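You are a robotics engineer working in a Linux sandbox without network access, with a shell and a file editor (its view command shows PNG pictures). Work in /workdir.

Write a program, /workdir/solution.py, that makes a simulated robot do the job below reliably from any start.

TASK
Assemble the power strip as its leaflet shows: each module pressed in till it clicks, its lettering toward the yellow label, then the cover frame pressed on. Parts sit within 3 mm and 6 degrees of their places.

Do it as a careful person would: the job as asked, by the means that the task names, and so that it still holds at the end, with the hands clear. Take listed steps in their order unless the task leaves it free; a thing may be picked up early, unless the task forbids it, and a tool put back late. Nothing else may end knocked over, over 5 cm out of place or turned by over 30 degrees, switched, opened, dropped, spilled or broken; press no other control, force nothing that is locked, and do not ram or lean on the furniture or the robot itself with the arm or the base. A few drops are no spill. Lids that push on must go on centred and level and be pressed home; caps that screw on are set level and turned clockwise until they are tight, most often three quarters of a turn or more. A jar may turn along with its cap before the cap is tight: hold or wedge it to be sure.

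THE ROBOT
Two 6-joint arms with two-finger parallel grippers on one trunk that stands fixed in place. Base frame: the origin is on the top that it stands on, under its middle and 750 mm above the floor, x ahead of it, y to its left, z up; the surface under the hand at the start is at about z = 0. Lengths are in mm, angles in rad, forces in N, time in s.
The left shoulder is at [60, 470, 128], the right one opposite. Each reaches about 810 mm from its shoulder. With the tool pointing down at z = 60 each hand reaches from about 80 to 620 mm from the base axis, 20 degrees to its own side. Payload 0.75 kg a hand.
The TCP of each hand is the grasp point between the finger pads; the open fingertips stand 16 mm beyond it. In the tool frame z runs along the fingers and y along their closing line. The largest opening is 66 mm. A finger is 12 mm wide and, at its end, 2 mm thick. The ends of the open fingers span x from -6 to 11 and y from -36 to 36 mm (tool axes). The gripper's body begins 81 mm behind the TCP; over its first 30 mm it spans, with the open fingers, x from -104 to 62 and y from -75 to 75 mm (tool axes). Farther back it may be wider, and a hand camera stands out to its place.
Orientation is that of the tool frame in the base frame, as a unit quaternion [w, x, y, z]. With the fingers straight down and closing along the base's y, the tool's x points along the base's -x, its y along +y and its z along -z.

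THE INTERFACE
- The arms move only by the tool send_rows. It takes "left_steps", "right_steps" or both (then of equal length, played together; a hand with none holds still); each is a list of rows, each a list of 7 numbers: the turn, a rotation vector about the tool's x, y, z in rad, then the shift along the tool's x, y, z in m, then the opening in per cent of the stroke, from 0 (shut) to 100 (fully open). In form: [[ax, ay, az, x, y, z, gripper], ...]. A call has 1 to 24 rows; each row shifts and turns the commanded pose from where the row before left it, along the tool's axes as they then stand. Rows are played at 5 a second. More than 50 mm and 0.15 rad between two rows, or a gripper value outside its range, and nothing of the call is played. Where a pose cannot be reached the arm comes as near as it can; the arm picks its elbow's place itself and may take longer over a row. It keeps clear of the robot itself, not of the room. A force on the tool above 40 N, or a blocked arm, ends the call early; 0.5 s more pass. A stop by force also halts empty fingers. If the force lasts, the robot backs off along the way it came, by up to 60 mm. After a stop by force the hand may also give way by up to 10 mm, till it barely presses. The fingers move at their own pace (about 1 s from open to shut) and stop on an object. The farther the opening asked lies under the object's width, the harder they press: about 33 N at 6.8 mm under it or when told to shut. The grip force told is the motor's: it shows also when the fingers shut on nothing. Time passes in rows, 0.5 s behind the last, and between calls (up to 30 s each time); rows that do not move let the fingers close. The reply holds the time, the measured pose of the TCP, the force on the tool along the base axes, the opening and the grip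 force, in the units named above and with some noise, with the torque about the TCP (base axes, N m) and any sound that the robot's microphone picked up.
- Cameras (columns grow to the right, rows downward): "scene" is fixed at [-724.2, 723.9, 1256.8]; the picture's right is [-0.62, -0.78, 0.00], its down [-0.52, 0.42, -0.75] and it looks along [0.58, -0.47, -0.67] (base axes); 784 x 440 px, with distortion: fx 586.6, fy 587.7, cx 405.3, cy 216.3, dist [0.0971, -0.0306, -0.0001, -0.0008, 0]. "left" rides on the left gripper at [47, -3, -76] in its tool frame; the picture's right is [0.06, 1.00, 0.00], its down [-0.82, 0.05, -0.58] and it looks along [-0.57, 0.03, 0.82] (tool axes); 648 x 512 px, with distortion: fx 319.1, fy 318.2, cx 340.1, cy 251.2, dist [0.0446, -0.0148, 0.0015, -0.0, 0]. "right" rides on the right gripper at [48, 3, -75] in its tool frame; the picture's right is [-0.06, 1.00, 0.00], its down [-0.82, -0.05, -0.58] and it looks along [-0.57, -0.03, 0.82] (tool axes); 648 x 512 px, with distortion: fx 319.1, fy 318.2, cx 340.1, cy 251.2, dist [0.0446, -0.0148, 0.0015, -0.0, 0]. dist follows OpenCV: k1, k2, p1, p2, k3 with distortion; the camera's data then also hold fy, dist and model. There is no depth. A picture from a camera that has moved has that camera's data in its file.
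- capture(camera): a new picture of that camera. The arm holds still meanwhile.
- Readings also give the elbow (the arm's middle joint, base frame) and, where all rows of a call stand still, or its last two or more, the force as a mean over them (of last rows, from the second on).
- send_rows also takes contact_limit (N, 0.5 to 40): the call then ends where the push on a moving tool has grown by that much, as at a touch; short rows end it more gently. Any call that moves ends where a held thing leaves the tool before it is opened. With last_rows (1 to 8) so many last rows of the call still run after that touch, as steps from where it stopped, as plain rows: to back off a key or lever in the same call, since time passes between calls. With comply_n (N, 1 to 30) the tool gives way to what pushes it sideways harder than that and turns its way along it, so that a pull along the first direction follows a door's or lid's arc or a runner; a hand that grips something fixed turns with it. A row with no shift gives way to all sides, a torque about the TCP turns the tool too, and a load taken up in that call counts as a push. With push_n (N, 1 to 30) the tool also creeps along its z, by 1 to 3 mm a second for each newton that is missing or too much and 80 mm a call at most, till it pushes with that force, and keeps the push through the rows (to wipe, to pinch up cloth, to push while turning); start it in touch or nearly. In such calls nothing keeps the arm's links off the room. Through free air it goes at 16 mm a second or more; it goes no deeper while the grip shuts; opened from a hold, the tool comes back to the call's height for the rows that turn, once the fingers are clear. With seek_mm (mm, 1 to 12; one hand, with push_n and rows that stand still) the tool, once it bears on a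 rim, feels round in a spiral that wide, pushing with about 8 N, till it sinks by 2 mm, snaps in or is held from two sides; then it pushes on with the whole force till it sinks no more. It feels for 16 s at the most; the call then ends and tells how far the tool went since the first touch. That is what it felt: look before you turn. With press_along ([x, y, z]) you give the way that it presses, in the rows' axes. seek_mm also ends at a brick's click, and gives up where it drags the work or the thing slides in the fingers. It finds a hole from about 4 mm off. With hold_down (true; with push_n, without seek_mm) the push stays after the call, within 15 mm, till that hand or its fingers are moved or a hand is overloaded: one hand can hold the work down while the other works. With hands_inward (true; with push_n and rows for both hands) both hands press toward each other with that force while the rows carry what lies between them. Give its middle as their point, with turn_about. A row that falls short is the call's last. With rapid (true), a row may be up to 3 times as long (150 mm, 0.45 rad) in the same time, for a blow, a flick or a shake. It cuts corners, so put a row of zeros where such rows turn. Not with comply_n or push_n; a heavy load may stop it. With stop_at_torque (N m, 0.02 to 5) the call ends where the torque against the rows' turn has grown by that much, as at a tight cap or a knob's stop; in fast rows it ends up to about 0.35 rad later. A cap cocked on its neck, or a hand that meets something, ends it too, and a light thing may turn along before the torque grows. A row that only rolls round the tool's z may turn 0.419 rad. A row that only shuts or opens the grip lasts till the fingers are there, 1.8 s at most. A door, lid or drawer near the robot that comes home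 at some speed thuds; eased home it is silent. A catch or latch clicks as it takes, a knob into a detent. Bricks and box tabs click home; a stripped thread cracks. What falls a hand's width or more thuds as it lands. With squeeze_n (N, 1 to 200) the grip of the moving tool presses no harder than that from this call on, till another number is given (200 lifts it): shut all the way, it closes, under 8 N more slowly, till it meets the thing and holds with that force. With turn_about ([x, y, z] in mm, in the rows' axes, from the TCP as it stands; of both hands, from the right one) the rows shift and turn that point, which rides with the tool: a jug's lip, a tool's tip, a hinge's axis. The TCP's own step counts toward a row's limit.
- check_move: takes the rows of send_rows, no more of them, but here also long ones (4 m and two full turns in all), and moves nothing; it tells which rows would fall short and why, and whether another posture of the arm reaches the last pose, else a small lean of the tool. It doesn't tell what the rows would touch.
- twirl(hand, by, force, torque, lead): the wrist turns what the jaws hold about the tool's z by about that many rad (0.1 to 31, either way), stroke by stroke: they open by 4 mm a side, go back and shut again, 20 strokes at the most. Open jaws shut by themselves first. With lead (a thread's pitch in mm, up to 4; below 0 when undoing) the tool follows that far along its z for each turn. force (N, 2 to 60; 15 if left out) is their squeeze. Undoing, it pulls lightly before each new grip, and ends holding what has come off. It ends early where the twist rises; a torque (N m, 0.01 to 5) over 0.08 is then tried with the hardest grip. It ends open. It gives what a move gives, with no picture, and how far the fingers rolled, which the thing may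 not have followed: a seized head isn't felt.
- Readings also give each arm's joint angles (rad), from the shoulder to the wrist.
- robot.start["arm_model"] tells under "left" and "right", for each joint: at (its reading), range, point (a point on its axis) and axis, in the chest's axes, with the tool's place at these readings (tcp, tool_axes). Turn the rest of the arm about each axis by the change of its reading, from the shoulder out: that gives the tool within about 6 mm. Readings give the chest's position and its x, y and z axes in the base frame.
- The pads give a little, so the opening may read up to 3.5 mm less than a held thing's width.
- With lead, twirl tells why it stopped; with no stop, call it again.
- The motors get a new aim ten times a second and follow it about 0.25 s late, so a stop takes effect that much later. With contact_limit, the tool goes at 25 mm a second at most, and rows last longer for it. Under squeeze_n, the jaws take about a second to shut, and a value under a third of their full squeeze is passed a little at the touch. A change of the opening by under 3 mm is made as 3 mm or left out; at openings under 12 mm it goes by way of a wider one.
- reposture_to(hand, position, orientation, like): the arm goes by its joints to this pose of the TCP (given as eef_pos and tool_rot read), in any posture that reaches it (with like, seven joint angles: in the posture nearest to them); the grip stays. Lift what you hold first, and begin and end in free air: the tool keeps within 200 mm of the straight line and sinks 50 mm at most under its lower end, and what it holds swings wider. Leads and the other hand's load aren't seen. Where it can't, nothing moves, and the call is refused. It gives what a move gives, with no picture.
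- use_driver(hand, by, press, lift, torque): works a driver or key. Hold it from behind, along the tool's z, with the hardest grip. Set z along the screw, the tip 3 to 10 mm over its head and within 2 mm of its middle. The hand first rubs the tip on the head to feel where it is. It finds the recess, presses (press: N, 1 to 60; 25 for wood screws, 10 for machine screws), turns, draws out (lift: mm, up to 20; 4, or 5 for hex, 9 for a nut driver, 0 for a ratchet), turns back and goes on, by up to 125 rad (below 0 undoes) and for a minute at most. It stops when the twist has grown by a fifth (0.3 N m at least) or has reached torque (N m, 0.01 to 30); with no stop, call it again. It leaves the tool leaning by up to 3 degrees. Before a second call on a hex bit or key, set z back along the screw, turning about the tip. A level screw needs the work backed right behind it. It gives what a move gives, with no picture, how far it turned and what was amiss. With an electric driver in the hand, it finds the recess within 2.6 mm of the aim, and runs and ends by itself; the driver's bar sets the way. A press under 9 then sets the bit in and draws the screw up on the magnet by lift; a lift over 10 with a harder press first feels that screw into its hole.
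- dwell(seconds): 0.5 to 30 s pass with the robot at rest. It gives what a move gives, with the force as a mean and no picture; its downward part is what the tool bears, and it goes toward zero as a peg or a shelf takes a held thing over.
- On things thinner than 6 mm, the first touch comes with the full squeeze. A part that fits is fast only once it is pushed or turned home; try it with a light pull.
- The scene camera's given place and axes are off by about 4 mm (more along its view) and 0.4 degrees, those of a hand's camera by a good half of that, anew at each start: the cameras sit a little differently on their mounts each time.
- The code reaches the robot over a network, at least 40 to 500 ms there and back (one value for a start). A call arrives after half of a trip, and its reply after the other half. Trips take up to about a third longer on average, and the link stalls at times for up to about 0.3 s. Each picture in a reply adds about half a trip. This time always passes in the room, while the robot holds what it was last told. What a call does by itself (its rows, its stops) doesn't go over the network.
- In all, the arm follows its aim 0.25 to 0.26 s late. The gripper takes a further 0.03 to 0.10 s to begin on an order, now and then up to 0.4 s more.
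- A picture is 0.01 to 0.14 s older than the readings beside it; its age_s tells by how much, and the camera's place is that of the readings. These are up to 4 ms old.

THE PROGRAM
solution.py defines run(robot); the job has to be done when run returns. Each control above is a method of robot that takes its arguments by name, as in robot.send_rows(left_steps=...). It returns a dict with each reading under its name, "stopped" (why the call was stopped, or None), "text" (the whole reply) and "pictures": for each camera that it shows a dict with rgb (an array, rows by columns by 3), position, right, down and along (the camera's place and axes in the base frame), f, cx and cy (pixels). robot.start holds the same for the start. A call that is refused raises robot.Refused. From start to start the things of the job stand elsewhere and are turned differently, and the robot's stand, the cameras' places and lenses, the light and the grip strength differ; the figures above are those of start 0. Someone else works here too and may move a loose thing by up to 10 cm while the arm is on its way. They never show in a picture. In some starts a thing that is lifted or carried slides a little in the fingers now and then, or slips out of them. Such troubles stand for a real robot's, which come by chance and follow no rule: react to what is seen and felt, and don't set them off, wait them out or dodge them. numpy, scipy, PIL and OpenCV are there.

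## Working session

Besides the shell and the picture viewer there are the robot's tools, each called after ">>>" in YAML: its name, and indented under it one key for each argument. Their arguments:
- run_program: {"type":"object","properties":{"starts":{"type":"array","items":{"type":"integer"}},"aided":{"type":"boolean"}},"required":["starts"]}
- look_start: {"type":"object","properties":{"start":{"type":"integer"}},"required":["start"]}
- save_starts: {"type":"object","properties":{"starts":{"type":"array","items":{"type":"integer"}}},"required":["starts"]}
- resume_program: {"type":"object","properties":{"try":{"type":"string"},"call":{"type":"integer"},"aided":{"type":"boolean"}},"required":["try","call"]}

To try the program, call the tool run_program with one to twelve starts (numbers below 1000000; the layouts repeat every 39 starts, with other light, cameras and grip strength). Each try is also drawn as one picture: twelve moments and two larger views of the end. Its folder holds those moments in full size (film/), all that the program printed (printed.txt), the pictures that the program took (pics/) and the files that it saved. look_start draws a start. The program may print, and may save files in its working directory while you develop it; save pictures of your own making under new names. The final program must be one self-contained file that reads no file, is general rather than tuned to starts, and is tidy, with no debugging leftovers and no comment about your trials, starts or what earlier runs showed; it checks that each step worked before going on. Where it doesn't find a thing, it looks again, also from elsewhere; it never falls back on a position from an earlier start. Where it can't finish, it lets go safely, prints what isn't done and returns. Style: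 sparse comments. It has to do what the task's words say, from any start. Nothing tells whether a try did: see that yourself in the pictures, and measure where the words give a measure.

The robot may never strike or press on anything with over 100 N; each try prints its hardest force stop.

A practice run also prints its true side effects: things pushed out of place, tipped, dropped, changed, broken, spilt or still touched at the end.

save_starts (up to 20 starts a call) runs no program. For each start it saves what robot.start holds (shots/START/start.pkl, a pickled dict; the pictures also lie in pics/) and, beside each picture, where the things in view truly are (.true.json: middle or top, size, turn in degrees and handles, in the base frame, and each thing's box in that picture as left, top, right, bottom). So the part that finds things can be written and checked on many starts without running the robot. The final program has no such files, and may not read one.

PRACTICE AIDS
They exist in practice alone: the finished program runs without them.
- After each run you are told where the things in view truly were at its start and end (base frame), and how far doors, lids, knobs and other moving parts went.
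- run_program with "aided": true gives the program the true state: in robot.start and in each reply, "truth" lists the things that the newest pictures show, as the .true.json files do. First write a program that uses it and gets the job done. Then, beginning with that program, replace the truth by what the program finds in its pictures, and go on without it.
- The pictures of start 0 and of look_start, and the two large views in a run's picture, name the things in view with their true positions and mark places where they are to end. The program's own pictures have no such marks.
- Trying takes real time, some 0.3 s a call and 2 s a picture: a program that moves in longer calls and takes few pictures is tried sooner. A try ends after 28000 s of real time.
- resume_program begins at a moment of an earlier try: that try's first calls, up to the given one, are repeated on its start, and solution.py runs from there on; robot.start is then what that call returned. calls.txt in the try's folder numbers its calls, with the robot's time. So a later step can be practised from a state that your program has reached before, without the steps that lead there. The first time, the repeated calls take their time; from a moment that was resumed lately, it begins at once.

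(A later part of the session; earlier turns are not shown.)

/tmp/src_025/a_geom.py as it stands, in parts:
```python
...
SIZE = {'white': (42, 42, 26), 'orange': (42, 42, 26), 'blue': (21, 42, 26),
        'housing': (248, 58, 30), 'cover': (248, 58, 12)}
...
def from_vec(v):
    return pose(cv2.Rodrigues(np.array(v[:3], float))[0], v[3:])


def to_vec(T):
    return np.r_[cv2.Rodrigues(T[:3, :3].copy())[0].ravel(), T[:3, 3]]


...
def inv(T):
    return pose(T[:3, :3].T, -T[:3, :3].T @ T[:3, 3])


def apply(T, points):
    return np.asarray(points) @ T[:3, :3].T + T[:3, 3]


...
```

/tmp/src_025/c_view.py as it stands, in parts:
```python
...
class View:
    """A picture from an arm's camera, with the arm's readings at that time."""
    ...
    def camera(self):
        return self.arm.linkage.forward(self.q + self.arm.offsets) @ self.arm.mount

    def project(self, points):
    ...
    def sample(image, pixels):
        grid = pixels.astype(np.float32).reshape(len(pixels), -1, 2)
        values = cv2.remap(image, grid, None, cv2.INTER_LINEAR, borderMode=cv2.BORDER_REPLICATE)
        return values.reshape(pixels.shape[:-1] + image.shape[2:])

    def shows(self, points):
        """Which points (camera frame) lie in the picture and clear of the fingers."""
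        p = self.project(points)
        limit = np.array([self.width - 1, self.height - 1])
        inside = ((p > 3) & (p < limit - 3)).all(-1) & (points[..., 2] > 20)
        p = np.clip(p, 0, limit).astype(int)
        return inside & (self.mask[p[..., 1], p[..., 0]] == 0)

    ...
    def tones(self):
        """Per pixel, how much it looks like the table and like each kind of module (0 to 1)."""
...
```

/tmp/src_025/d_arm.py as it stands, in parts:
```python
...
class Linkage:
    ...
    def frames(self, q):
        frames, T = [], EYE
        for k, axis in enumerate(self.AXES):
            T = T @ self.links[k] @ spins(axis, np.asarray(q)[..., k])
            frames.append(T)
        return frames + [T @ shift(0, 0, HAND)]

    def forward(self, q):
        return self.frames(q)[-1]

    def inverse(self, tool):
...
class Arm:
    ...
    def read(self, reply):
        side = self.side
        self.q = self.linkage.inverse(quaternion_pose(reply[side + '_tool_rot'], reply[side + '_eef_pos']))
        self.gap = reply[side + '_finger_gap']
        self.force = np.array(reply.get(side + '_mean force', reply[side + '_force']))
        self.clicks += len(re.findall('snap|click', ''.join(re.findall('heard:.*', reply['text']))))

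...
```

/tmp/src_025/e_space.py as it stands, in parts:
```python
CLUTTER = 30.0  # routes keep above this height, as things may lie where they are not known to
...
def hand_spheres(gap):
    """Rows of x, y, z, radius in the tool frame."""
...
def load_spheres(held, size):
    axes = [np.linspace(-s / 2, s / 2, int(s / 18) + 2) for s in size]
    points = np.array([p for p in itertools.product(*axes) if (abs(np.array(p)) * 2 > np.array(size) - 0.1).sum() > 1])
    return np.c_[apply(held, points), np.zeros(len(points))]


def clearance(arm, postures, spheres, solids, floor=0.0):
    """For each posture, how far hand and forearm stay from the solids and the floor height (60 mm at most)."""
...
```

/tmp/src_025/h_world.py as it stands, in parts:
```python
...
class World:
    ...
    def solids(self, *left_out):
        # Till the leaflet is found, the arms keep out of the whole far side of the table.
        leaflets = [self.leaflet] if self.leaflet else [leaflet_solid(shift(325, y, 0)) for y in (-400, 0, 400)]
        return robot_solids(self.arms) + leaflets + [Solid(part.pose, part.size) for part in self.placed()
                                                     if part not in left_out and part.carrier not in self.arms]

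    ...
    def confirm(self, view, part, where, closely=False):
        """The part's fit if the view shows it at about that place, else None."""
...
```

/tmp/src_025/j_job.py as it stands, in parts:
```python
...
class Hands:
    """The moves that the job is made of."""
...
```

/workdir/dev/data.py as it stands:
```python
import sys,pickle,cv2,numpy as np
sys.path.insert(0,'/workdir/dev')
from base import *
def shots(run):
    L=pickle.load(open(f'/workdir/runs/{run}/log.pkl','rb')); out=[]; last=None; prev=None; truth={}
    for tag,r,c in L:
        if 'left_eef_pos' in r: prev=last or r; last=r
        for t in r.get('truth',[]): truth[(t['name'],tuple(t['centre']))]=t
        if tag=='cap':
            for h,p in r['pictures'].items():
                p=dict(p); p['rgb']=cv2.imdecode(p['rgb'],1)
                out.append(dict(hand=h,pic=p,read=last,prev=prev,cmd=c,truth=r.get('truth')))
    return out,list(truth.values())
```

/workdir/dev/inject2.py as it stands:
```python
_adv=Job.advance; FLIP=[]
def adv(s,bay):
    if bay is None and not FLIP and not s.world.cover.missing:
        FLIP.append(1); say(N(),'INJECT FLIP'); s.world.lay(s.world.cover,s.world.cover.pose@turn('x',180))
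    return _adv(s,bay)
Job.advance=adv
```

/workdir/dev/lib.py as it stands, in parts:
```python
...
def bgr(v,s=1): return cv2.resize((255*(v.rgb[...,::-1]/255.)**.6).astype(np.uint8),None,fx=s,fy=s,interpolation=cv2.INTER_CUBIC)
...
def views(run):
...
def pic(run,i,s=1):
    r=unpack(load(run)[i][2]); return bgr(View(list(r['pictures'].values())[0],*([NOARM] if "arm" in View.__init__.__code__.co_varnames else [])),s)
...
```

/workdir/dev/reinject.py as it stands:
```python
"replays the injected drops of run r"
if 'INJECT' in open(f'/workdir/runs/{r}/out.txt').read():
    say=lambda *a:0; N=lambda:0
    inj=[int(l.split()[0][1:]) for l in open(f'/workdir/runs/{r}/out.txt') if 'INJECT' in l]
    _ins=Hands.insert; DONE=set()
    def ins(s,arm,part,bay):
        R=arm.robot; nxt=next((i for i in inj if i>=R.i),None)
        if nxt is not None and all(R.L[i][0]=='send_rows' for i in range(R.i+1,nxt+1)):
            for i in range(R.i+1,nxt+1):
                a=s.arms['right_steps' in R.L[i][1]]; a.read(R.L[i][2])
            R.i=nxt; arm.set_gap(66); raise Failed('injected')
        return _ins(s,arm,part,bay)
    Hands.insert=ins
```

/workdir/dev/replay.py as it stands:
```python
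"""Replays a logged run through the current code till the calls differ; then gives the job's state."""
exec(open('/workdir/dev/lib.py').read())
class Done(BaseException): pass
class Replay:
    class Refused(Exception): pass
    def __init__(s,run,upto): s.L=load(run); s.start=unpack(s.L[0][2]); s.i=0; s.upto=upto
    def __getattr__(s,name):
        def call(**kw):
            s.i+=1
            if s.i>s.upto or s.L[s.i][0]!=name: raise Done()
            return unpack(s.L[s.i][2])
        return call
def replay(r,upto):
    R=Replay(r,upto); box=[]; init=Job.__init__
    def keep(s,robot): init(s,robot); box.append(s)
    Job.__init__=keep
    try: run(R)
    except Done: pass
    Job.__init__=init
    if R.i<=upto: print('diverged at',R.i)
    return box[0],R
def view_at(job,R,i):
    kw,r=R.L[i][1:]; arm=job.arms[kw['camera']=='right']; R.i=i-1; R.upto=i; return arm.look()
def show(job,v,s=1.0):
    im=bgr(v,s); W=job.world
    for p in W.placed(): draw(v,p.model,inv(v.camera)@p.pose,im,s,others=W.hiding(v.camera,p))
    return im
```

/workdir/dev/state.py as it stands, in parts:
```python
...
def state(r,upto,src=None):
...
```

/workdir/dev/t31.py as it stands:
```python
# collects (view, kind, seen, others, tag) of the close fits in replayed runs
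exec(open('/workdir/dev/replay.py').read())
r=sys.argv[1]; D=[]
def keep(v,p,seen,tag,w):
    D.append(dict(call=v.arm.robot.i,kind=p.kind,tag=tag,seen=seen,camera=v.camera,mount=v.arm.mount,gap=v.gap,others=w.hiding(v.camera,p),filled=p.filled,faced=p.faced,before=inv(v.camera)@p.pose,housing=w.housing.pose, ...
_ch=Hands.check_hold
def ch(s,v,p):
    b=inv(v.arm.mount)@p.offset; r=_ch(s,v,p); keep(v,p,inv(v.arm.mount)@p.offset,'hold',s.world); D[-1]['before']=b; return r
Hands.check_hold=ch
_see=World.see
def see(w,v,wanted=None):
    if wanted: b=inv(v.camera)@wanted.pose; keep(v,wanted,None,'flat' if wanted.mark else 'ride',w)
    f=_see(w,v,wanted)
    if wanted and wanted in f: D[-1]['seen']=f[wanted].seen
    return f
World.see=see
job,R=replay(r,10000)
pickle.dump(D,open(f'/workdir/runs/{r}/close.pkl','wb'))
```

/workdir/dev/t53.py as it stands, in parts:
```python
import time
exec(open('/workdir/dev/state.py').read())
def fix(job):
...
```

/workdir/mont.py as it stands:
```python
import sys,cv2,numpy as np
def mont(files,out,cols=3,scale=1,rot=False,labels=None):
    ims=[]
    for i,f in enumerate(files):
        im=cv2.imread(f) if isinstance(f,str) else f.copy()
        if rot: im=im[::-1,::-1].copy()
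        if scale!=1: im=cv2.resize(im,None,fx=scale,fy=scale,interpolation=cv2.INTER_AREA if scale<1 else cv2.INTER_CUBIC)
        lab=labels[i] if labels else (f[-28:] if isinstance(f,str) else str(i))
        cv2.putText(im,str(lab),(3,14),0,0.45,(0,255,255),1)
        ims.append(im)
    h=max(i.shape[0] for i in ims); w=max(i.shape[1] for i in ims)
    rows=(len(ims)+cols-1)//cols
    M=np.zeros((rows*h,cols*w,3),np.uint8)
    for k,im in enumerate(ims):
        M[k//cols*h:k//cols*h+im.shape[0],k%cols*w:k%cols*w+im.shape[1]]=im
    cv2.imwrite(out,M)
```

```bash
cd /workdir && for s in 1 3 21 27; do echo "== $s"; sed -n '/INJECT/,$p' runs/025_start$s/out.txt | grep -v "bear\|lodged\|PRESSED" | grep -B1 "PICK\|PUT\|TROUBLE\|ADOPT" | grep -v "^--" | cut -c1-170 | head -48; done
```

```text
== 1
#436 INJECT FLIP
#436 PICK cover right [348. -33.   6.] tilt 0.0 faced True
   #447 hold True [-0.   0.1  0.1  0.4  0.4 -0.3] gap 57.1 bite 11.7 rel [179.6  -9.    0.8 -15.4  96.7  37.3] ('co', 344, -32, 51, -92, 1)
#447 PUT cover [347. -33.   7.] tilt 0.0
   #449 hold True [-0.  0.  0.  0.  0. -0.] gap 57.1 bite 11.7 rel [-179.6    9.1    0.   -16.2   96.7   34.7] ('co', 344, -31, 49, -92, 0)
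#455 PICK cover right [347. -33.   6.] tilt 0.0 faced True
   #466 hold True [ 0.2  0.3 -0.2 -0.2  0.8 -0.9] gap 57.1 bite 11.8 rel [-179.7    8.5   -0.6  -14.6   98.1   36.1] ('co', 345, -33, 50, -91, 0)
#466 PUT cover [348. -32.   7.] tilt 0.0
   #468 hold True [ 0.  0. -0. -0.  0. -0.] gap 57.1 bite 11.8 rel [-179.2    8.7    0.6  -17.9  100.3   38.2] ('co', 347, -29, 52, -91, 1)
#474 PICK cover right [348. -32.   6.] tilt 0.0 faced True
   #485 hold True [ 0.1  0.1 -0.2  0.4  1.9  5.1] gap 57.1 bite 6.2 rel [-179.7    8.    -0.1  -17.    96.6   29.6] ('co', 343, -31, 44, -91, 0)
#485 PUT cover [ 250. -280.    6.] tilt 0.0
   #488 hold True [ 0.1  0.1  0.  -0.   0.  -0. ] gap 57.1 bite 6.2 rel [-164.1   74.     0.6  225.3  -16.2   33.9] ('co', 248, -280, 48, -134, 1)
#494 PICK cover right [ 250. -280.    6.] tilt 45.0 faced True
   #506 hold True [ 0.4  0.5  0.  -0.2 -0.1 -0.2] gap 2.0 bite 10.0 rel [164.1 -73.6   0.4 221.7 -14.4  42. ] ('co', 250, -276, 57, -134, 0)
#506 PUT cover [230. 160.  29.] tilt 45.0
   #510 hold True [ 0.   0.1  0.1 -0.  -0.5 -0. ] gap 2.0 bite 10.1 rel [  38.8 -103.5 -103.2 -215.2   -6.1   52.1] ('co', 226, 160, 67, 135, 90)
#517 PICK cover left [230. 160.  29.] tilt 45.0 faced True
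   #529 hold True [ 0.4 -0.3  0.3  0.2  0.5  0.3] gap 2.0 bite 9.4 rel [  38.5 -103.1 -104.1 -216.1  -10.8   62.1] ('co', 224, 162, 79, 135, 90)
#529 PUT cover [230. 280.  29.] tilt 45.0
   #532 hold True [-0.8 -0.3  0.1  0.  -3.5 -0.6] gap 2.0 bite 8.8 rel [  44.8   97.6   99.  -335.8    0.6   52. ] ('co', 227, 280, 69, 45, 90)
#539 PICK cover left [230. 280.  29.] tilt 45.0 faced True
   #550 hold True [-1.  -0.   0.5  1.6 -3.6 -1.2] gap 2.0 bite 6.4 rel [  44.7   97.3   99.9 -338.3    2.9   60.1] ('co', 228, 281, 78, 46, 90)
#550 PUT cover [390. 300.   6.] tilt 44.0
   #554 hold True [16.3 -0.2 -0.3  0.  -0.2  5.4] gap 2.0 bite 14.9 rel [  13.3   12.1   85.2 -345.1  163.    39.5] ('co', 385, 304, 48, -1, 178)
#561 PICK cover left [390. 300.   6.] tilt 12.0 faced True
   #655 see h0.74 c0.74
#655 TROUBLE Failed the cover does not click and may be upside down
#655 PICK cover right [251. -55.  35.] tilt 1.0 faced True
   #667 hold True [-0.3 -0.1 -0.1 -0.1  0.2 -0.1] gap 57.1 bite 9.9 rel [179.6   0.1   0.5  -0.8   0.3  67.4] ('co', 249, -53, 82, -86, 180)
#667 PUT cover [ 290. -340.    6.] tilt 0.0
   #670 hold True [-0.1 -0.1  0.1  0.1 -0.1 -0.2] gap 57.1 bite 10.1 rel [ -95.  -152.5    0.6  284.8   19.1   32.7] ('co', 288, -337, 47, 30, 179)
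#676 PICK cover right [ 290. -340.    6.] tilt 45.0 faced True
   #680 see 
#680 TROUBLE Failed the cover is not where it was
   #684 see 
   #684 ADOPT cover [ 289. -338.    6.] lean 0 up 2 faced True ['0.90'] ('co', 290, -338, 6, 31, 180)
   #684 search 1 missing []
#684 PICK cover right [ 290. -338.    6.] tilt 12.0 faced True
   #694 r stopped in row 5 (right hand): the held thing left the tool; the commanded pose is now the [] F [ 1.8  0.5 -0.8] z 66.4
#694 TROUBLE Failed the right arm stopped in row 5 (right hand): the held thing left the tool; the commanded pose is now the measured one
   #702 see 
   #702 ADOPT cover [ 293. -338.    6.] lean 0 up 2 faced True ['0.92', '0.85'] ('co', 294, -338, 6, 31, 180)
   #702 search 2 missing []
#702 PICK cover right [ 293. -338.    6.] tilt 12.0 faced True
   #794 see h0.71 c0.75
#794 TROUBLE Failed the cover does not click and may be upside down
#794 PICK cover left [251. -56.  36.] tilt 1.0 faced True
== 3
#369 INJECT FLIP
#369 PICK cover left [274. -35.   6.] tilt 45.0 faced True
   #376 see 
#376 TROUBLE Failed the cover is not where it was
   #380 see h0.69
   #380 ADOPT cover [274. -35.   6.] lean 0 up 2 faced True ['0.93'] ('co', 267, -35, 6, -90, 0)
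   #380 search 1 missing []
#380 PICK cover left [274. -34.   6.] tilt 0.0 faced True
== 21
#299 INJECT FLIP
#299 PICK cover left [384. 231.   6.] tilt 45.0 faced True
   #312 hold True [-0.4  0.2 -0.5  1.5  0.2 -0. ] gap 2.0 bite 10.0 rel [167.3 -66.4   0.4  73.4 222.9  39.6] ('co', 375, 230, 54, -89, 0)
#312 PUT cover [270. 360.  29.] tilt 44.0
   #316 hold True [ 0.9 -0.1  0.4  0.9 -3.   0.7] gap 2.0 bite 9.0 rel [ 76.5  58.9  57.5 -98.5 231.7  50.5] ('co', 259, 359, 67, 29, 89)
#323 PICK cover left [270. 360.  29.] tilt 45.0 faced True
   #327 see 
#327 TROUBLE Failed the cover is not where it was
   #363 search 13 missing ['cover']
#363 TROUBLE Failed the cover is not to be found
   #370 see h0.67
   #370 ADOPT cover [269. 360.  29.] lean 0 up 1 faced True ['0.82', '0.79'] ('co', 260, 362, 29, 29, 90)
   #370 search 2 missing []
#370 PICK cover left [269. 360.  29.] tilt 45.0 faced True
   #376 l fell short ["left hand out of reach, approached as far as the arm can: row 1 (row 1: the arm would meet the robot's body; short by 13.0 mm and 0.017 rad)"] F [4
#376 TROUBLE Failed the left arm fell short
#377 PICK cover left [271. 359.  29.] tilt 45.0 faced True
   #389 hold True [ 0.1 -0.2  0.2  2.3 -0.1 -0.2] gap 2.0 bite 7.4 rel [-75.1 -58.3  57.  -99.3 236.7  66.5] ('co', 264, 363, 80, 29, 90)
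#389 PUT cover [230. 240.   6.] tilt 45.0
   #393 hold True [ 0.2 -0.   0.2  0.2 -0.1 -0.2] gap 2.0 bite 7.2 rel [   0.    -0.4 -149.7  -42.7  120.2   32.4] ('co', 220, 241, 47, 165, 0)
#400 PICK cover left [230. 240.   6.] tilt 0.0 faced True
== 27
#254 INJECT FLIP
#254 PICK cover right [280.  57.   6.] tilt 45.0 faced True
   #266 hold True [ 0.1 -0.1 -0.7 -0.5  0.4  0.2] gap 2.0 bite 8.1 rel [174.3 -42.6   0.7 235.4 157.8  33.5] ('co', 281, 54, 48, -93, 1)
#266 PUT cover [  90. -180.   29.] tilt 45.0
   #273 r stopped in row 3 (right hand): the held thing left the tool; the commanded pose is now the [] F [ 0.2 -0.2 -2.1] z 51.5
#273 TROUBLE Failed the right arm stopped in row 3 (right hand): the held thing left the tool; the commanded pose is now the measured one
   #281 see 
   #281 ADOPT cover [ 109. -164.    6.] lean 0 up 2 faced True ['0.80', '0.78'] ('co', 109, -168, 6, 135, 0)
   #281 search 2 missing []
#281 PICK cover left [ 109. -165.    6.] tilt 12.0 faced True
```

```bash
cd /workdir && python - <<'P'
exec(open('/workdir/dev/lib.py').read())
S=[('025_start1',680),('025_start1',819),('025_start3',376),('025_start21',327),('025_start9',373),('025_start9',420),('025_start9',435),('025_start9',454),('025_start9',459),('025_start15',474),('025_start15',476),('025_start1',554)]
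mont([pic(r,i,.7) for r,i in S],'/workdir/v/a.png',4,1,labels=[f'{r[9:]}#{i}' for r,i in S])
P
```

```text
(no output)
```

View /workdir/v/a.png

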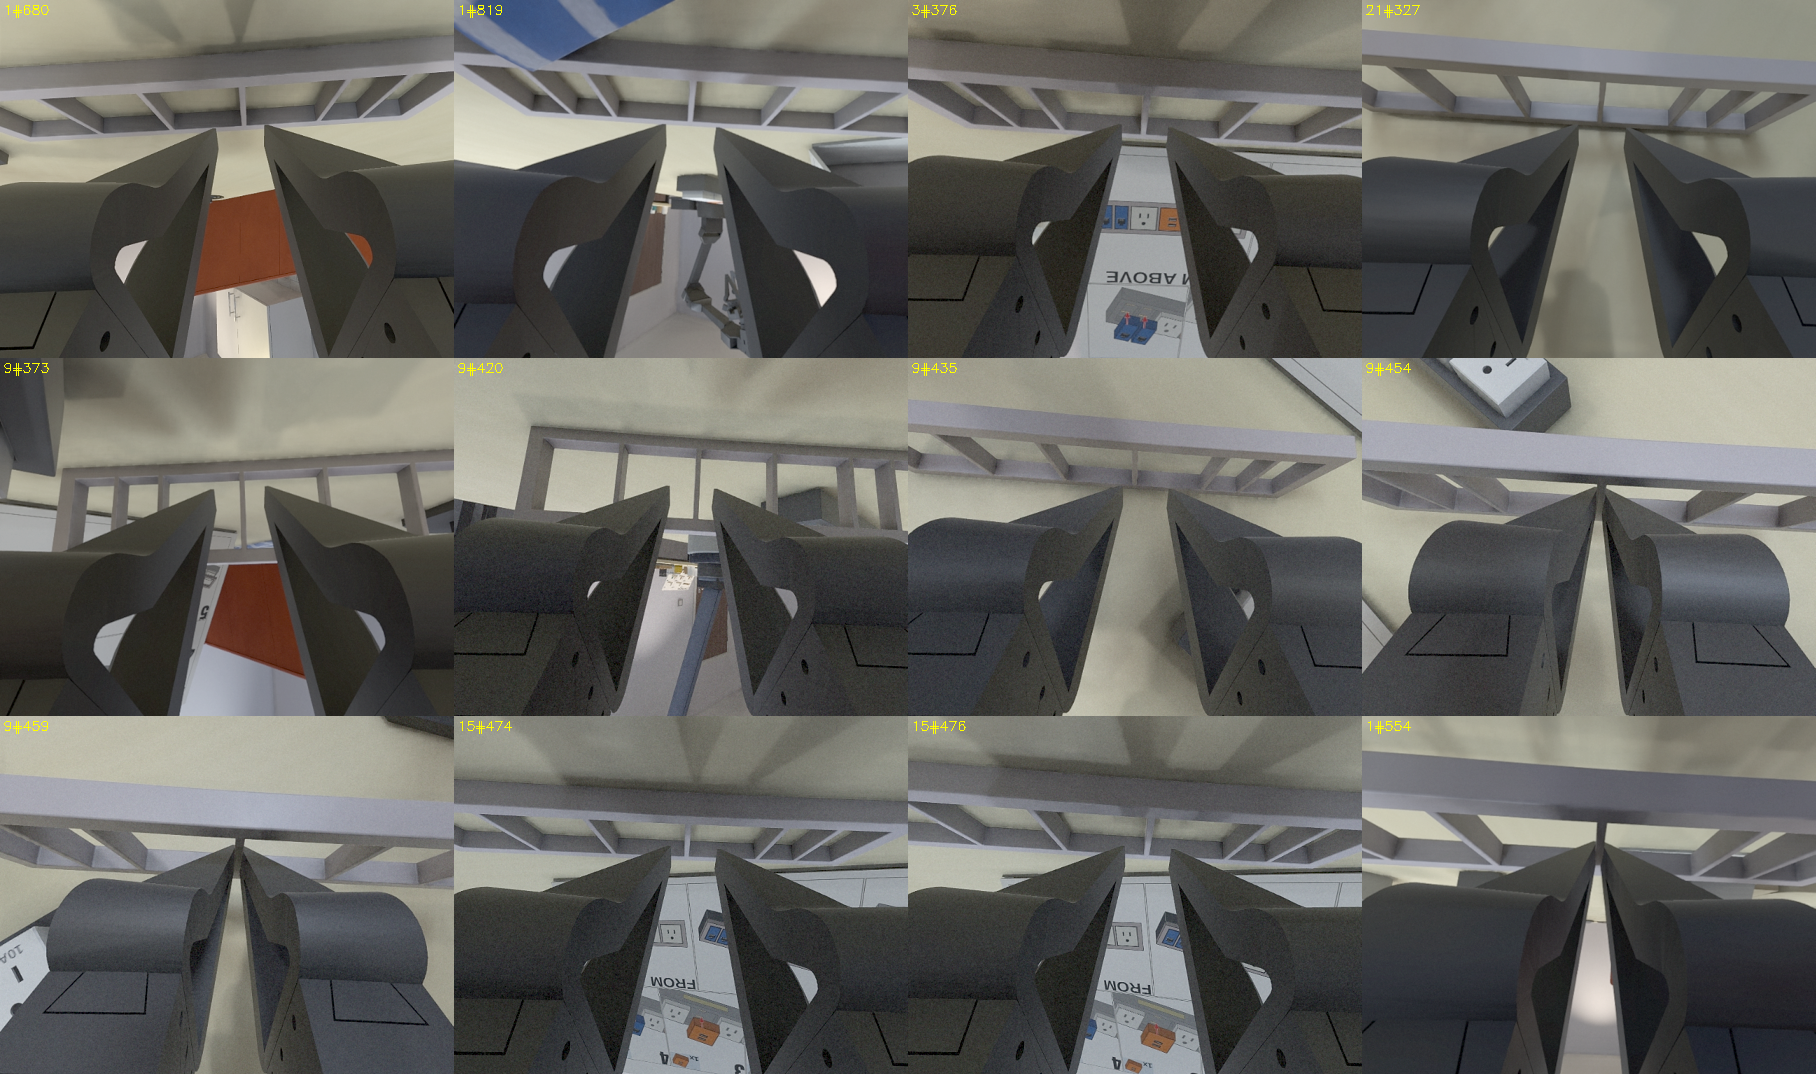

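```bash
cd /workdir && cat >> dev/reinject.py <<'P'
if 'INJECT FLIP' in open(f'/workdir/runs/{r}/out.txt').read():
    Hands.insert=_ins
    exec(open('/workdir/dev/inject2.py').read())
P
cat > dev/t57.py <<'P'
exec(open('/workdir/dev/state.py').read())
for a in sys.argv[1:]:
    r,i=a.split(':'); r=r.replace('_','_start'); i=int(i)
    job,R=state(r,i-1); W=job.world; p=W.cover; v=view_at(job,R,i)
    _ll=looks_like
    def looks_like(view,kind,seen,flat=True,least=.3):
        x,y,z=np.array(SIZE[kind])/2; bare=[]
        for lines in ((4-y,y-4),(-6,6)):
            P=apply(seen,[(a,b,z) for a in np.linspace(4-x,x-4,60) for b in lines]); P=view.project(P[view.shows(P)])
            bare.append(view.sample(view.tones['table'],P).mean() if len(P) else np.nan)
        print('   bare',np.round(bare,2),flat); return _ll(view,kind,seen,flat,least)
    _t=View.track; F=[]
    def tr(s,*a,**k): F.append(_t(s,*a,**k)); return F[-1]
    View.track=tr
    f=W.confirm(v,p,p.pose,True); View.track=_t; looks_like=_ll
    b=max(F,key=lambda f:f.quality)
    print(a,f is not None,'best q %.2f'%b.quality,b.count,(to_vec(inv(p.pose)@v.camera@b.seen)*[57,57,57,1,1,1]).round(1),flush=True)
P
export OMP_NUM_THREADS=1; (python dev/t57.py 025_3:376 025_9:373 025_9:435 > /tmp/a.txt 2>&1 & python dev/t57.py 025_21:327 025_1:680 > /tmp/b.txt 2>&1; wait); cat /tmp/a.txt /tmp/b.txt
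```

```text
   bare [0.51 0.42] True
025_3:376 False best q 0.68 585 [ 0.  -0.   0.  -0.4 -0.2  0.6]
   bare [0.82 0.82] False
025_9:373 False best q 0.68 433 [-0.   0.1  0.1 -2.2  0.3 -2. ]
   bare [0.88 0.47] False
025_9:435 False best q 0.64 694 [-1.2 -0.1  0.3 -5.6 -4.8 -2.9]
   bare [0.56 0.49] False
025_21:327 False best q 0.60 691 [ 0.3 -0.2  0.1 -0.7  0.4 -1.3]
   bare [0.06 0.34] True
025_1:680 False best q 0.78 676 [ 0.  -0.1 -0.3  0.4  0.2 -0.6]
```

```bash
cd /workdir && cat > dev/t58.py <<'P'
exec(open('/workdir/dev/state.py').read())
job,R=state('025_start9',454); W=job.world; p=W.cover; arm=p.carrier
for i in (454,455,456,457,458):
    n,kw,rep=R.L[i]
    if n!='send_rows': continue
    arm.read(rep); T=arm.tool
    sp=np.vstack([hand_spheres(2),load_spheres(p.offset,p.size)])
    print(i,len(list(kw.values())[0]),arm.q,T[:3,3],T[:3,2],T[:3,0],'room',clearance(arm,arm.q,sp,W.solids()),[round(float(clearance(arm,arm.q,sp,[s],-99)[0])) for s in W.solids()])
    print('   ends',apply(p.pose,[(-124,0,0),(124,0,0)]).round().tolist(),'elbow',arm.linkage.frames(arm.q)[2][:3,3]); print('   ',[l for l in rep['text'].split('\n') if 'stop' in l or 'left_force' in l or 'torque' in l][:4])
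    for k,r in enumerate(list(kw.values())[0]):
        if i==456: print('     ',np.array(r[:6])*[57,57,57,1e3,1e3,1e3])
P
cat > dev/t59.py <<'P'
exec(open('/workdir/dev/state.py').read())
job,R=state('025_start15',496); W=job.world; arm=job.arms[0]
for i in (492,493,494,495,496,497):
    n,kw,rep=R.L[i]
    if n!='send_rows' or 'left_steps' not in kw: continue
    arm.read(rep); T=arm.tool; sp=hand_spheres(arm.gap)
    print(i,len(list(kw.values())[0]),arm.q,T[:3,3],T[:3,2],T[:3,0],'room',clearance(arm,arm.q,sp,W.solids()),clearance(arm,arm.q,sp,W.solids(),CLUTTER),[round(float(clearance(arm,arm.q,sp,[s],-99)[0])) for s in W.solids()])
    print('   ',apply(T,[(0,-75,-96),(0,75,-96),(-115,0,-128),(0,0,-200)]).round().tolist(),arm.linkage.shoulder)
P
export OMP_NUM_THREADS=1; (python dev/t58.py > /tmp/a.txt 2>&1 & python dev/t59.py > /tmp/b.txt 2>&1; wait); cat /tmp/a.txt /tmp/b.txt
```

```text
455 3 [-0.67 -0.06  2.25 -0.81  1.18 -1.05] [191.69 195.22 116.34] [-0.48 -0.5  -0.72] [-0.51 -0.5   0.69] room [56.26] [60, 60, 60, 60, 60, 60, 60, 56, 60, 60, 60, 60, 60, 60, 60]
   ends [[81.0, 287.0, 116.0], [257.0, 112.0, 119.0]] elbow [ 92.51 443.96 431.1 ]
    ['left_force: [-0.4, -1.6, -8.6]', 'left_wrist_torque: [-0.12, -0.2, 0.2]', 'right_wrist_torque: [-0.01, 0.01, 0.0]']
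456 17 [-0.9  -0.02  2.16 -0.44  1.43 -0.5 ] [138.2  234.98 108.11] [-0.59  0.02 -0.81] [-0.79  0.24  0.57] room [54.44] [60, 60, 60, 54, 60, 60, 60, 60, 60, 60, 60, 60, 60, 60, 60]
   ends [[154.0, 377.0, 90.0], [105.0, 136.0, 120.0]] elbow [ 93.45 427.38 429.12]
    ['left_force: [1.4, -9.3, 3.7]', 'left_wrist_torque: [0.18, 0.19, 0.12]', 'right_wrist_torque: [0.0, -0.01, -0.01]', 'stops so far: 1, the hardest at 59 N']
      [-5.32 -1.37  5.85 -5.92 13.8   8.89]
      [-4.25 -1.33  6.14 -1.38 12.18  3.67]
      [-4.33 -1.09  6.06 -0.67 11.91  3.42]
      [-4.41 -0.84  5.97 -0.   11.62  3.15]
      [-4.47 -0.58  5.88  0.61 11.32  2.86]
      [-4.51 -0.33  5.78  1.19 11.    2.54]
      [-4.53 -0.07  5.68  1.73 10.67  2.2 ]
      [-4.54  0.2   5.58  2.23 10.35  1.85]
      [-4.54  0.46  5.47  2.71 10.03  1.48]
      [-4.51  0.72  5.35  3.18  9.7   1.1 ]
      [-4.47  0.99  5.24  3.63  9.38  0.7 ]
      [-4.41  1.25  5.11  4.07  9.06  0.3 ]
      [-4.33  1.5   4.99  4.5   8.74 -0.12]
      [-4.23  1.76  4.85  4.94  8.42 -0.53]
      [-4.12  2.    4.72  5.39  8.08 -0.95]
      [0. 0. 0. 0. 0. 0.]
      [0. 0. 0. 0. 0. 0.]
457 2 [-0.9  -0.02  2.16 -0.43  1.43 -0.48] [139.93 238.06 106.58] [-0.58  0.02 -0.81] [-0.79  0.25  0.57] room [53.22] [60, 60, 60, 53, 60, 60, 60, 60, 60, 60, 60, 60, 60, 60, 60]
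   ends [[158.0, 379.0, 88.0], [105.0, 139.0, 119.0]] elbow [ 93.6  427.81 429.16]
    ['left_force: [3.6, -2.7, 0.5]', 'left_wrist_torque: [-0.03, 0.07, 0.06]', 'right_wrist_torque: [-0.01, -0.02, 0.0]', 'stops so far: 1, the hardest at 59 N']
458 5 [-1.01  0.43  1.74 -0.3   1.67 -0.39] [171.64 183.98  67.2 ] [-0.61  0.36 -0.7 ] [-0.61  0.36  0.71] room [20.02] [60, 60, 60, 60, 60, 60, 60, 41, 20, 60, 30, 60, 60, 60, 60]
   ends [[233.0, 314.0, 69.0], [108.0, 100.0, 68.0]] elbow [155.26 317.98 375.86]
    ['left_force: [-5.2, 9.0, 0.1]', 'left_wrist_torque: [-0.24, -0.08, 0.12]', 'right_wrist_torque: [0.0, -0.02, 0.04]', 'stops so far: 1, the hardest at 59 N']
492 6 [-1.24  0.33  1.78  0.21  1.77  0.3 ] [192.7  223.26  98.15] [-0.    0.71 -0.7 ] [0.01 0.7  0.71] room [33.91] [33.91] [60, 60, 60, 60, 60, 60, 60, 60, 60, 34, 60, 60, 60, 60, 60, 60]
    [[118.0, 155.0, 166.0], [268.0, 155.0, 165.0], [192.0, 51.0, 107.0], [193.0, 81.0, 239.0]] [ 60.1 470.1 128. ]
493 2 [-1.24  0.32  1.78  0.2   1.77  0.3 ] [193.29 222.3  100.14] [-0.    0.7  -0.71] [0.   0.71 0.7 ] room [36.07] [36.07] [60, 60, 60, 60, 60, 60, 60, 60, 60, 36, 60, 60, 60, 60, 60, 60]
    [[119.0, 155.0, 169.0], [269.0, 155.0, 168.0], [193.0, 51.0, 110.0], [194.0, 81.0, 242.0]] [ 60.1 470.1 128. ]
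494 13 [-1.4   0.71  0.8  -0.02  1.63 -0.93] [150.25 -59.96 138.22] [ 0.    0.01 -1.  ] [-0.89  0.45  0.  ] room [60.] [60.] [60, 60, 60, 60, 60, 60, 60, 60, 60, 60, 60, 60, 60, 60, 60, 60]
    [[116.0, -128.0, 234.0], [184.0, 6.0, 235.0], [252.0, -113.0, 266.0], [150.0, -61.0, 338.0]] [ 60.1 470.1 128. ]
495 21 [-0.21 -0.38  2.83 -1.16  0.88 -0.9 ] [189.97 297.17  59.86] [-0.01 -0.72 -0.69] [-0.03 -0.69  0.72] room [1.91] [1.91] [2, 2, 2, 2, 2, 2, 2, 2, 2, 2, 2, 2, 2, 2, 2, 2]
    [[266.0, 364.0, 127.0], [116.0, 369.0, 125.0], [195.0, 469.0, 65.0], [193.0, 442.0, 198.0]] [ 60.1 470.1 128. ]
496 5 [-0.2  -0.57  2.77 -1.    1.01 -1.17] [188.03 300.25  99.59] [-0.01 -0.72 -0.69] [-0.02 -0.69  0.72] room [-1.31] [-1.31] [-1, -1, -1, -1, -1, -1, -1, -1, -1, -1, -1, -1, -1, -1, -1, -1]
    [[263.0, 368.0, 167.0], [114.0, 371.0, 165.0], [191.0, 472.0, 105.0], [189.0, 444.0, 238.0]] [ 60.1 470.1 128. ]
497 2 [-0.2  -0.57  2.76 -1.    1.01 -1.18] [189.04 299.97 101.06] [-0.   -0.72 -0.69] [-0.02 -0.69  0.72] room [-0.7] [-0.7] [-1, -1, -1, -1, -1, -1, -1, -1, -1, -1, -1, -1, -1, -1, -1, -1]
    [[264.0, 368.0, 169.0], [114.0, 371.0, 166.0], [192.0, 472.0, 107.0], [190.0, 444.0, 240.0]] [ 60.1 470.1 128. ]
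```

```bash
cd /workdir && cat > dev/t58.py <<'P'
exec(open('/workdir/dev/state.py').read())
job,R=state('025_start9',454); W=job.world; p=W.cover; arm=p.carrier
arm.read(R.L[455][2]); C=arm.linkage.forward(arm.q); sp=np.vstack([hand_spheres(2),load_spheres(p.offset,p.size)])
print(R.L[456][2]['text'][-700:])
for k,r in enumerate(R.L[456][1]['left_steps']):
    C=C@from_vec(np.array(r[:6])*[1,1,1,1e3,1e3,1e3]); q=arm.linkage.inverse(C); T=arm.linkage.forward(q+arm.offsets)
    print(k+1,q,T[:3,3].round(),[round(float(clearance(arm,q,sp,[s],-99)[0])) for s in W.solids()][:8],apply(T@p.offset,[(-124,0,0),(124,0,0)]).round().tolist())
P
OMP_NUM_THREADS=1 python dev/t58.py; ls runs/025_start9/film; grep -n "^45[3-9]" runs/025_start9/calls.txt | cut -c1-200
```

```text
499]
left_elbow: [93.0, 428.1, 429.0]
right_eef_pos: [177.6, -361.8, 272.3]
right_tool_rot: [-0.198, 0.003, 0.98, 0.001]
right_force: [-0.4, 0.1, 0.0]
right_wrist_torque: [0.0, -0.01, -0.01]
right_finger_gap: 65.9
right_grip_force: 0.1
right_joint angles: [0.503, -0.445, 0.0, 1.909, 0.213, 2.019, 0.567]
right_elbow: [-6.1, -506.0, 424.0]
left joints allow a turn about the tool's z of: [3.491, -2.443]
chest position: [0.0, -0.1, 128.1]
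chest axes: [[1.0, 0.0, 0.0], [0.0, 1.0, 0.0], [0.0, 0.0, 1.0]]
stops so far: 1, the hardest at 59 N
stopped in row 11 (left hand): the force on the tool passed its limit at 59 N (the readings are from after the stop); the commanded pose is now the measured one
1 [-0.7  -0.03  2.24 -0.75  1.22 -0.97] [181. 204. 106.] [60, 60, 60, 60, 60, 60, 60, 52] [[84.0, 310.0, 105.0], [234.0, 113.0, 107.0]]
2 [-0.72 -0.03  2.24 -0.69  1.25 -0.9 ] [172. 212. 102.] [60, 60, 60, 60, 60, 60, 60, 52] [[90.0, 330.0, 99.0], [214.0, 115.0, 105.0]]
3 [-0.74 -0.02  2.24 -0.63  1.29 -0.82] [165. 222.  98.] [60, 60, 60, 55, 60, 60, 60, 52] [[98.0, 349.0, 94.0], [193.0, 120.0, 102.0]]
4 [-0.76 -0.02  2.23 -0.57  1.32 -0.75] [158. 232.  95.] [60, 60, 60, 47, 50, 60, 60, 54] [[109.0, 367.0, 90.0], [173.0, 128.0, 99.0]]
5 [-0.78 -0.01  2.23 -0.51  1.35 -0.68] [153. 242.  93.] [60, 60, 60, 43, 40, 60, 60, 56] [[121.0, 382.0, 87.0], [155.0, 137.0, 97.0]]
6 [-0.8  -0.01  2.23 -0.46  1.39 -0.6 ] [149. 253.  91.] [60, 60, 60, 41, 36, 60, 60, 59] [[135.0, 396.0, 86.0], [137.0, 148.0, 94.0]]
7 [-0.83 -0.    2.22 -0.4   1.42 -0.53] [146. 264.  90.] [60, 60, 60, 41, 39, 60, 60, 60] [[150.0, 407.0, 85.0], [121.0, 161.0, 93.0]]
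8 [-0.85 -0.    2.22 -0.34  1.45 -0.46] [144. 274.  89.] [60, 60, 60, 43, 47, 60, 60, 60] [[166.0, 416.0, 86.0], [107.0, 176.0, 91.0]]
9 [-0.87  0.    2.22 -0.28  1.49 -0.39] [144. 285.  90.] [60, 60, 60, 50, 60, 60, 60, 60] [[183.0, 423.0, 87.0], [94.0, 192.0, 91.0]]
10 [-0.89  0.01  2.21 -0.22  1.52 -0.31] [144. 295.  91.] [60, 60, 60, 58, 60, 60, 60, 60] [[200.0, 428.0, 89.0], [84.0, 209.0, 91.0]]
11 [-0.91  0.01  2.21 -0.16  1.55 -0.24] [145. 305.  92.] [60, 60, 60, 60, 60, 60, 60, 60] [[216.0, 430.0, 92.0], [75.0, 226.0, 93.0]]
12 [-0.93  0.02  2.21 -0.11  1.59 -0.17] [148. 315.  94.] [60, 60, 60, 60, 60, 60, 60, 60] [[233.0, 431.0, 95.0], [69.0, 245.0, 95.0]]
13 [-0.95  0.02  2.2  -0.05  1.62 -0.09] [151. 324.  98.] [60, 60, 60, 60, 60, 60, 60, 60] [[248.0, 429.0, 98.0], [64.0, 263.0, 98.0]]
14 [-0.98  0.03  2.2   0.01  1.65 -0.02] [155. 332. 101.] [60, 60, 60, 60, 60, 60, 60, 60] [[263.0, 426.0, 102.0], [62.0, 281.0, 103.0]]
15 [-1.    0.03  2.2   0.07  1.69  0.05] [159. 340. 106.] [60, 60, 60, 60, 60, 60, 60, 60] [[277.0, 421.0, 106.0], [62.0, 299.0, 108.0]]
16 [-1.    0.03  2.2   0.07  1.69  0.05] [159. 340. 106.] [60, 60, 60, 60, 60, 60, 60, 60] [[277.0, 421.0, 106.0], [62.0, 299.0, 108.0]]
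17 [-1.    0.03  2.2   0.07  1.69  0.05] [159. 340. 106.] [60, 60, 60, 60, 60, 60, 60, 60] [[277.0, 421.0, 106.0], [62.0, 299.0, 108.0]]
00_0s.png
01_42s.png
02_96s.png
03_138s.png
04_179s.png
05_249s.png
06_308s.png
07_433s.png
08_541s.png
09_746s.png
10_920s.png
11_1050s.png
453:453 938.6 s send_rows
454:454 938.8 s capture
455:455 944.8 s send_rows
456:456 947.6 s send_rows
457:457 948.7 s send_rows
458:458 954.0 s send_rows
459:459 954.2 s capture
```

```bash
cd /workdir && cat > dev/t60.py <<'P'
exec(open('/workdir/dev/lib.py').read())
ims=[]
for run in ('025_start9','024_start100'):
    arms,V=views(run)
    for v in V:
        s=v.arm.linkage.shoulder; c=apply(inv(v.camera),s*[1,1,.7])
        if v.shows(c[None])[0] and abs(c[:2]/c[2]).max()<.6 and len(ims)<6:
            im=bgr(v)
            for r,z,col in ((62,60,(0,0,255)),(62,128,(0,255,0)),(104,10,(255,0,0))):
                a=np.linspace(0,6.3,90); P=v.project(apply(inv(v.camera),np.c_[s[0]+r*np.cos(a),s[1]+r*np.sin(a),0*a+z]))
                for x,y in P: cv2.circle(im,(int(x),int(y)),1,col,-1)
            ims.append(im); print(run,v.call,v.q[:3])
mont(ims,'/workdir/v/a.png',3,1)
P
OMP_NUM_THREADS=1 python dev/t60.py
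```

```text
025_start9 396 [-0.2  -0.57  1.99]
025_start9 409 [ 0.17 -0.58  2.  ]
```

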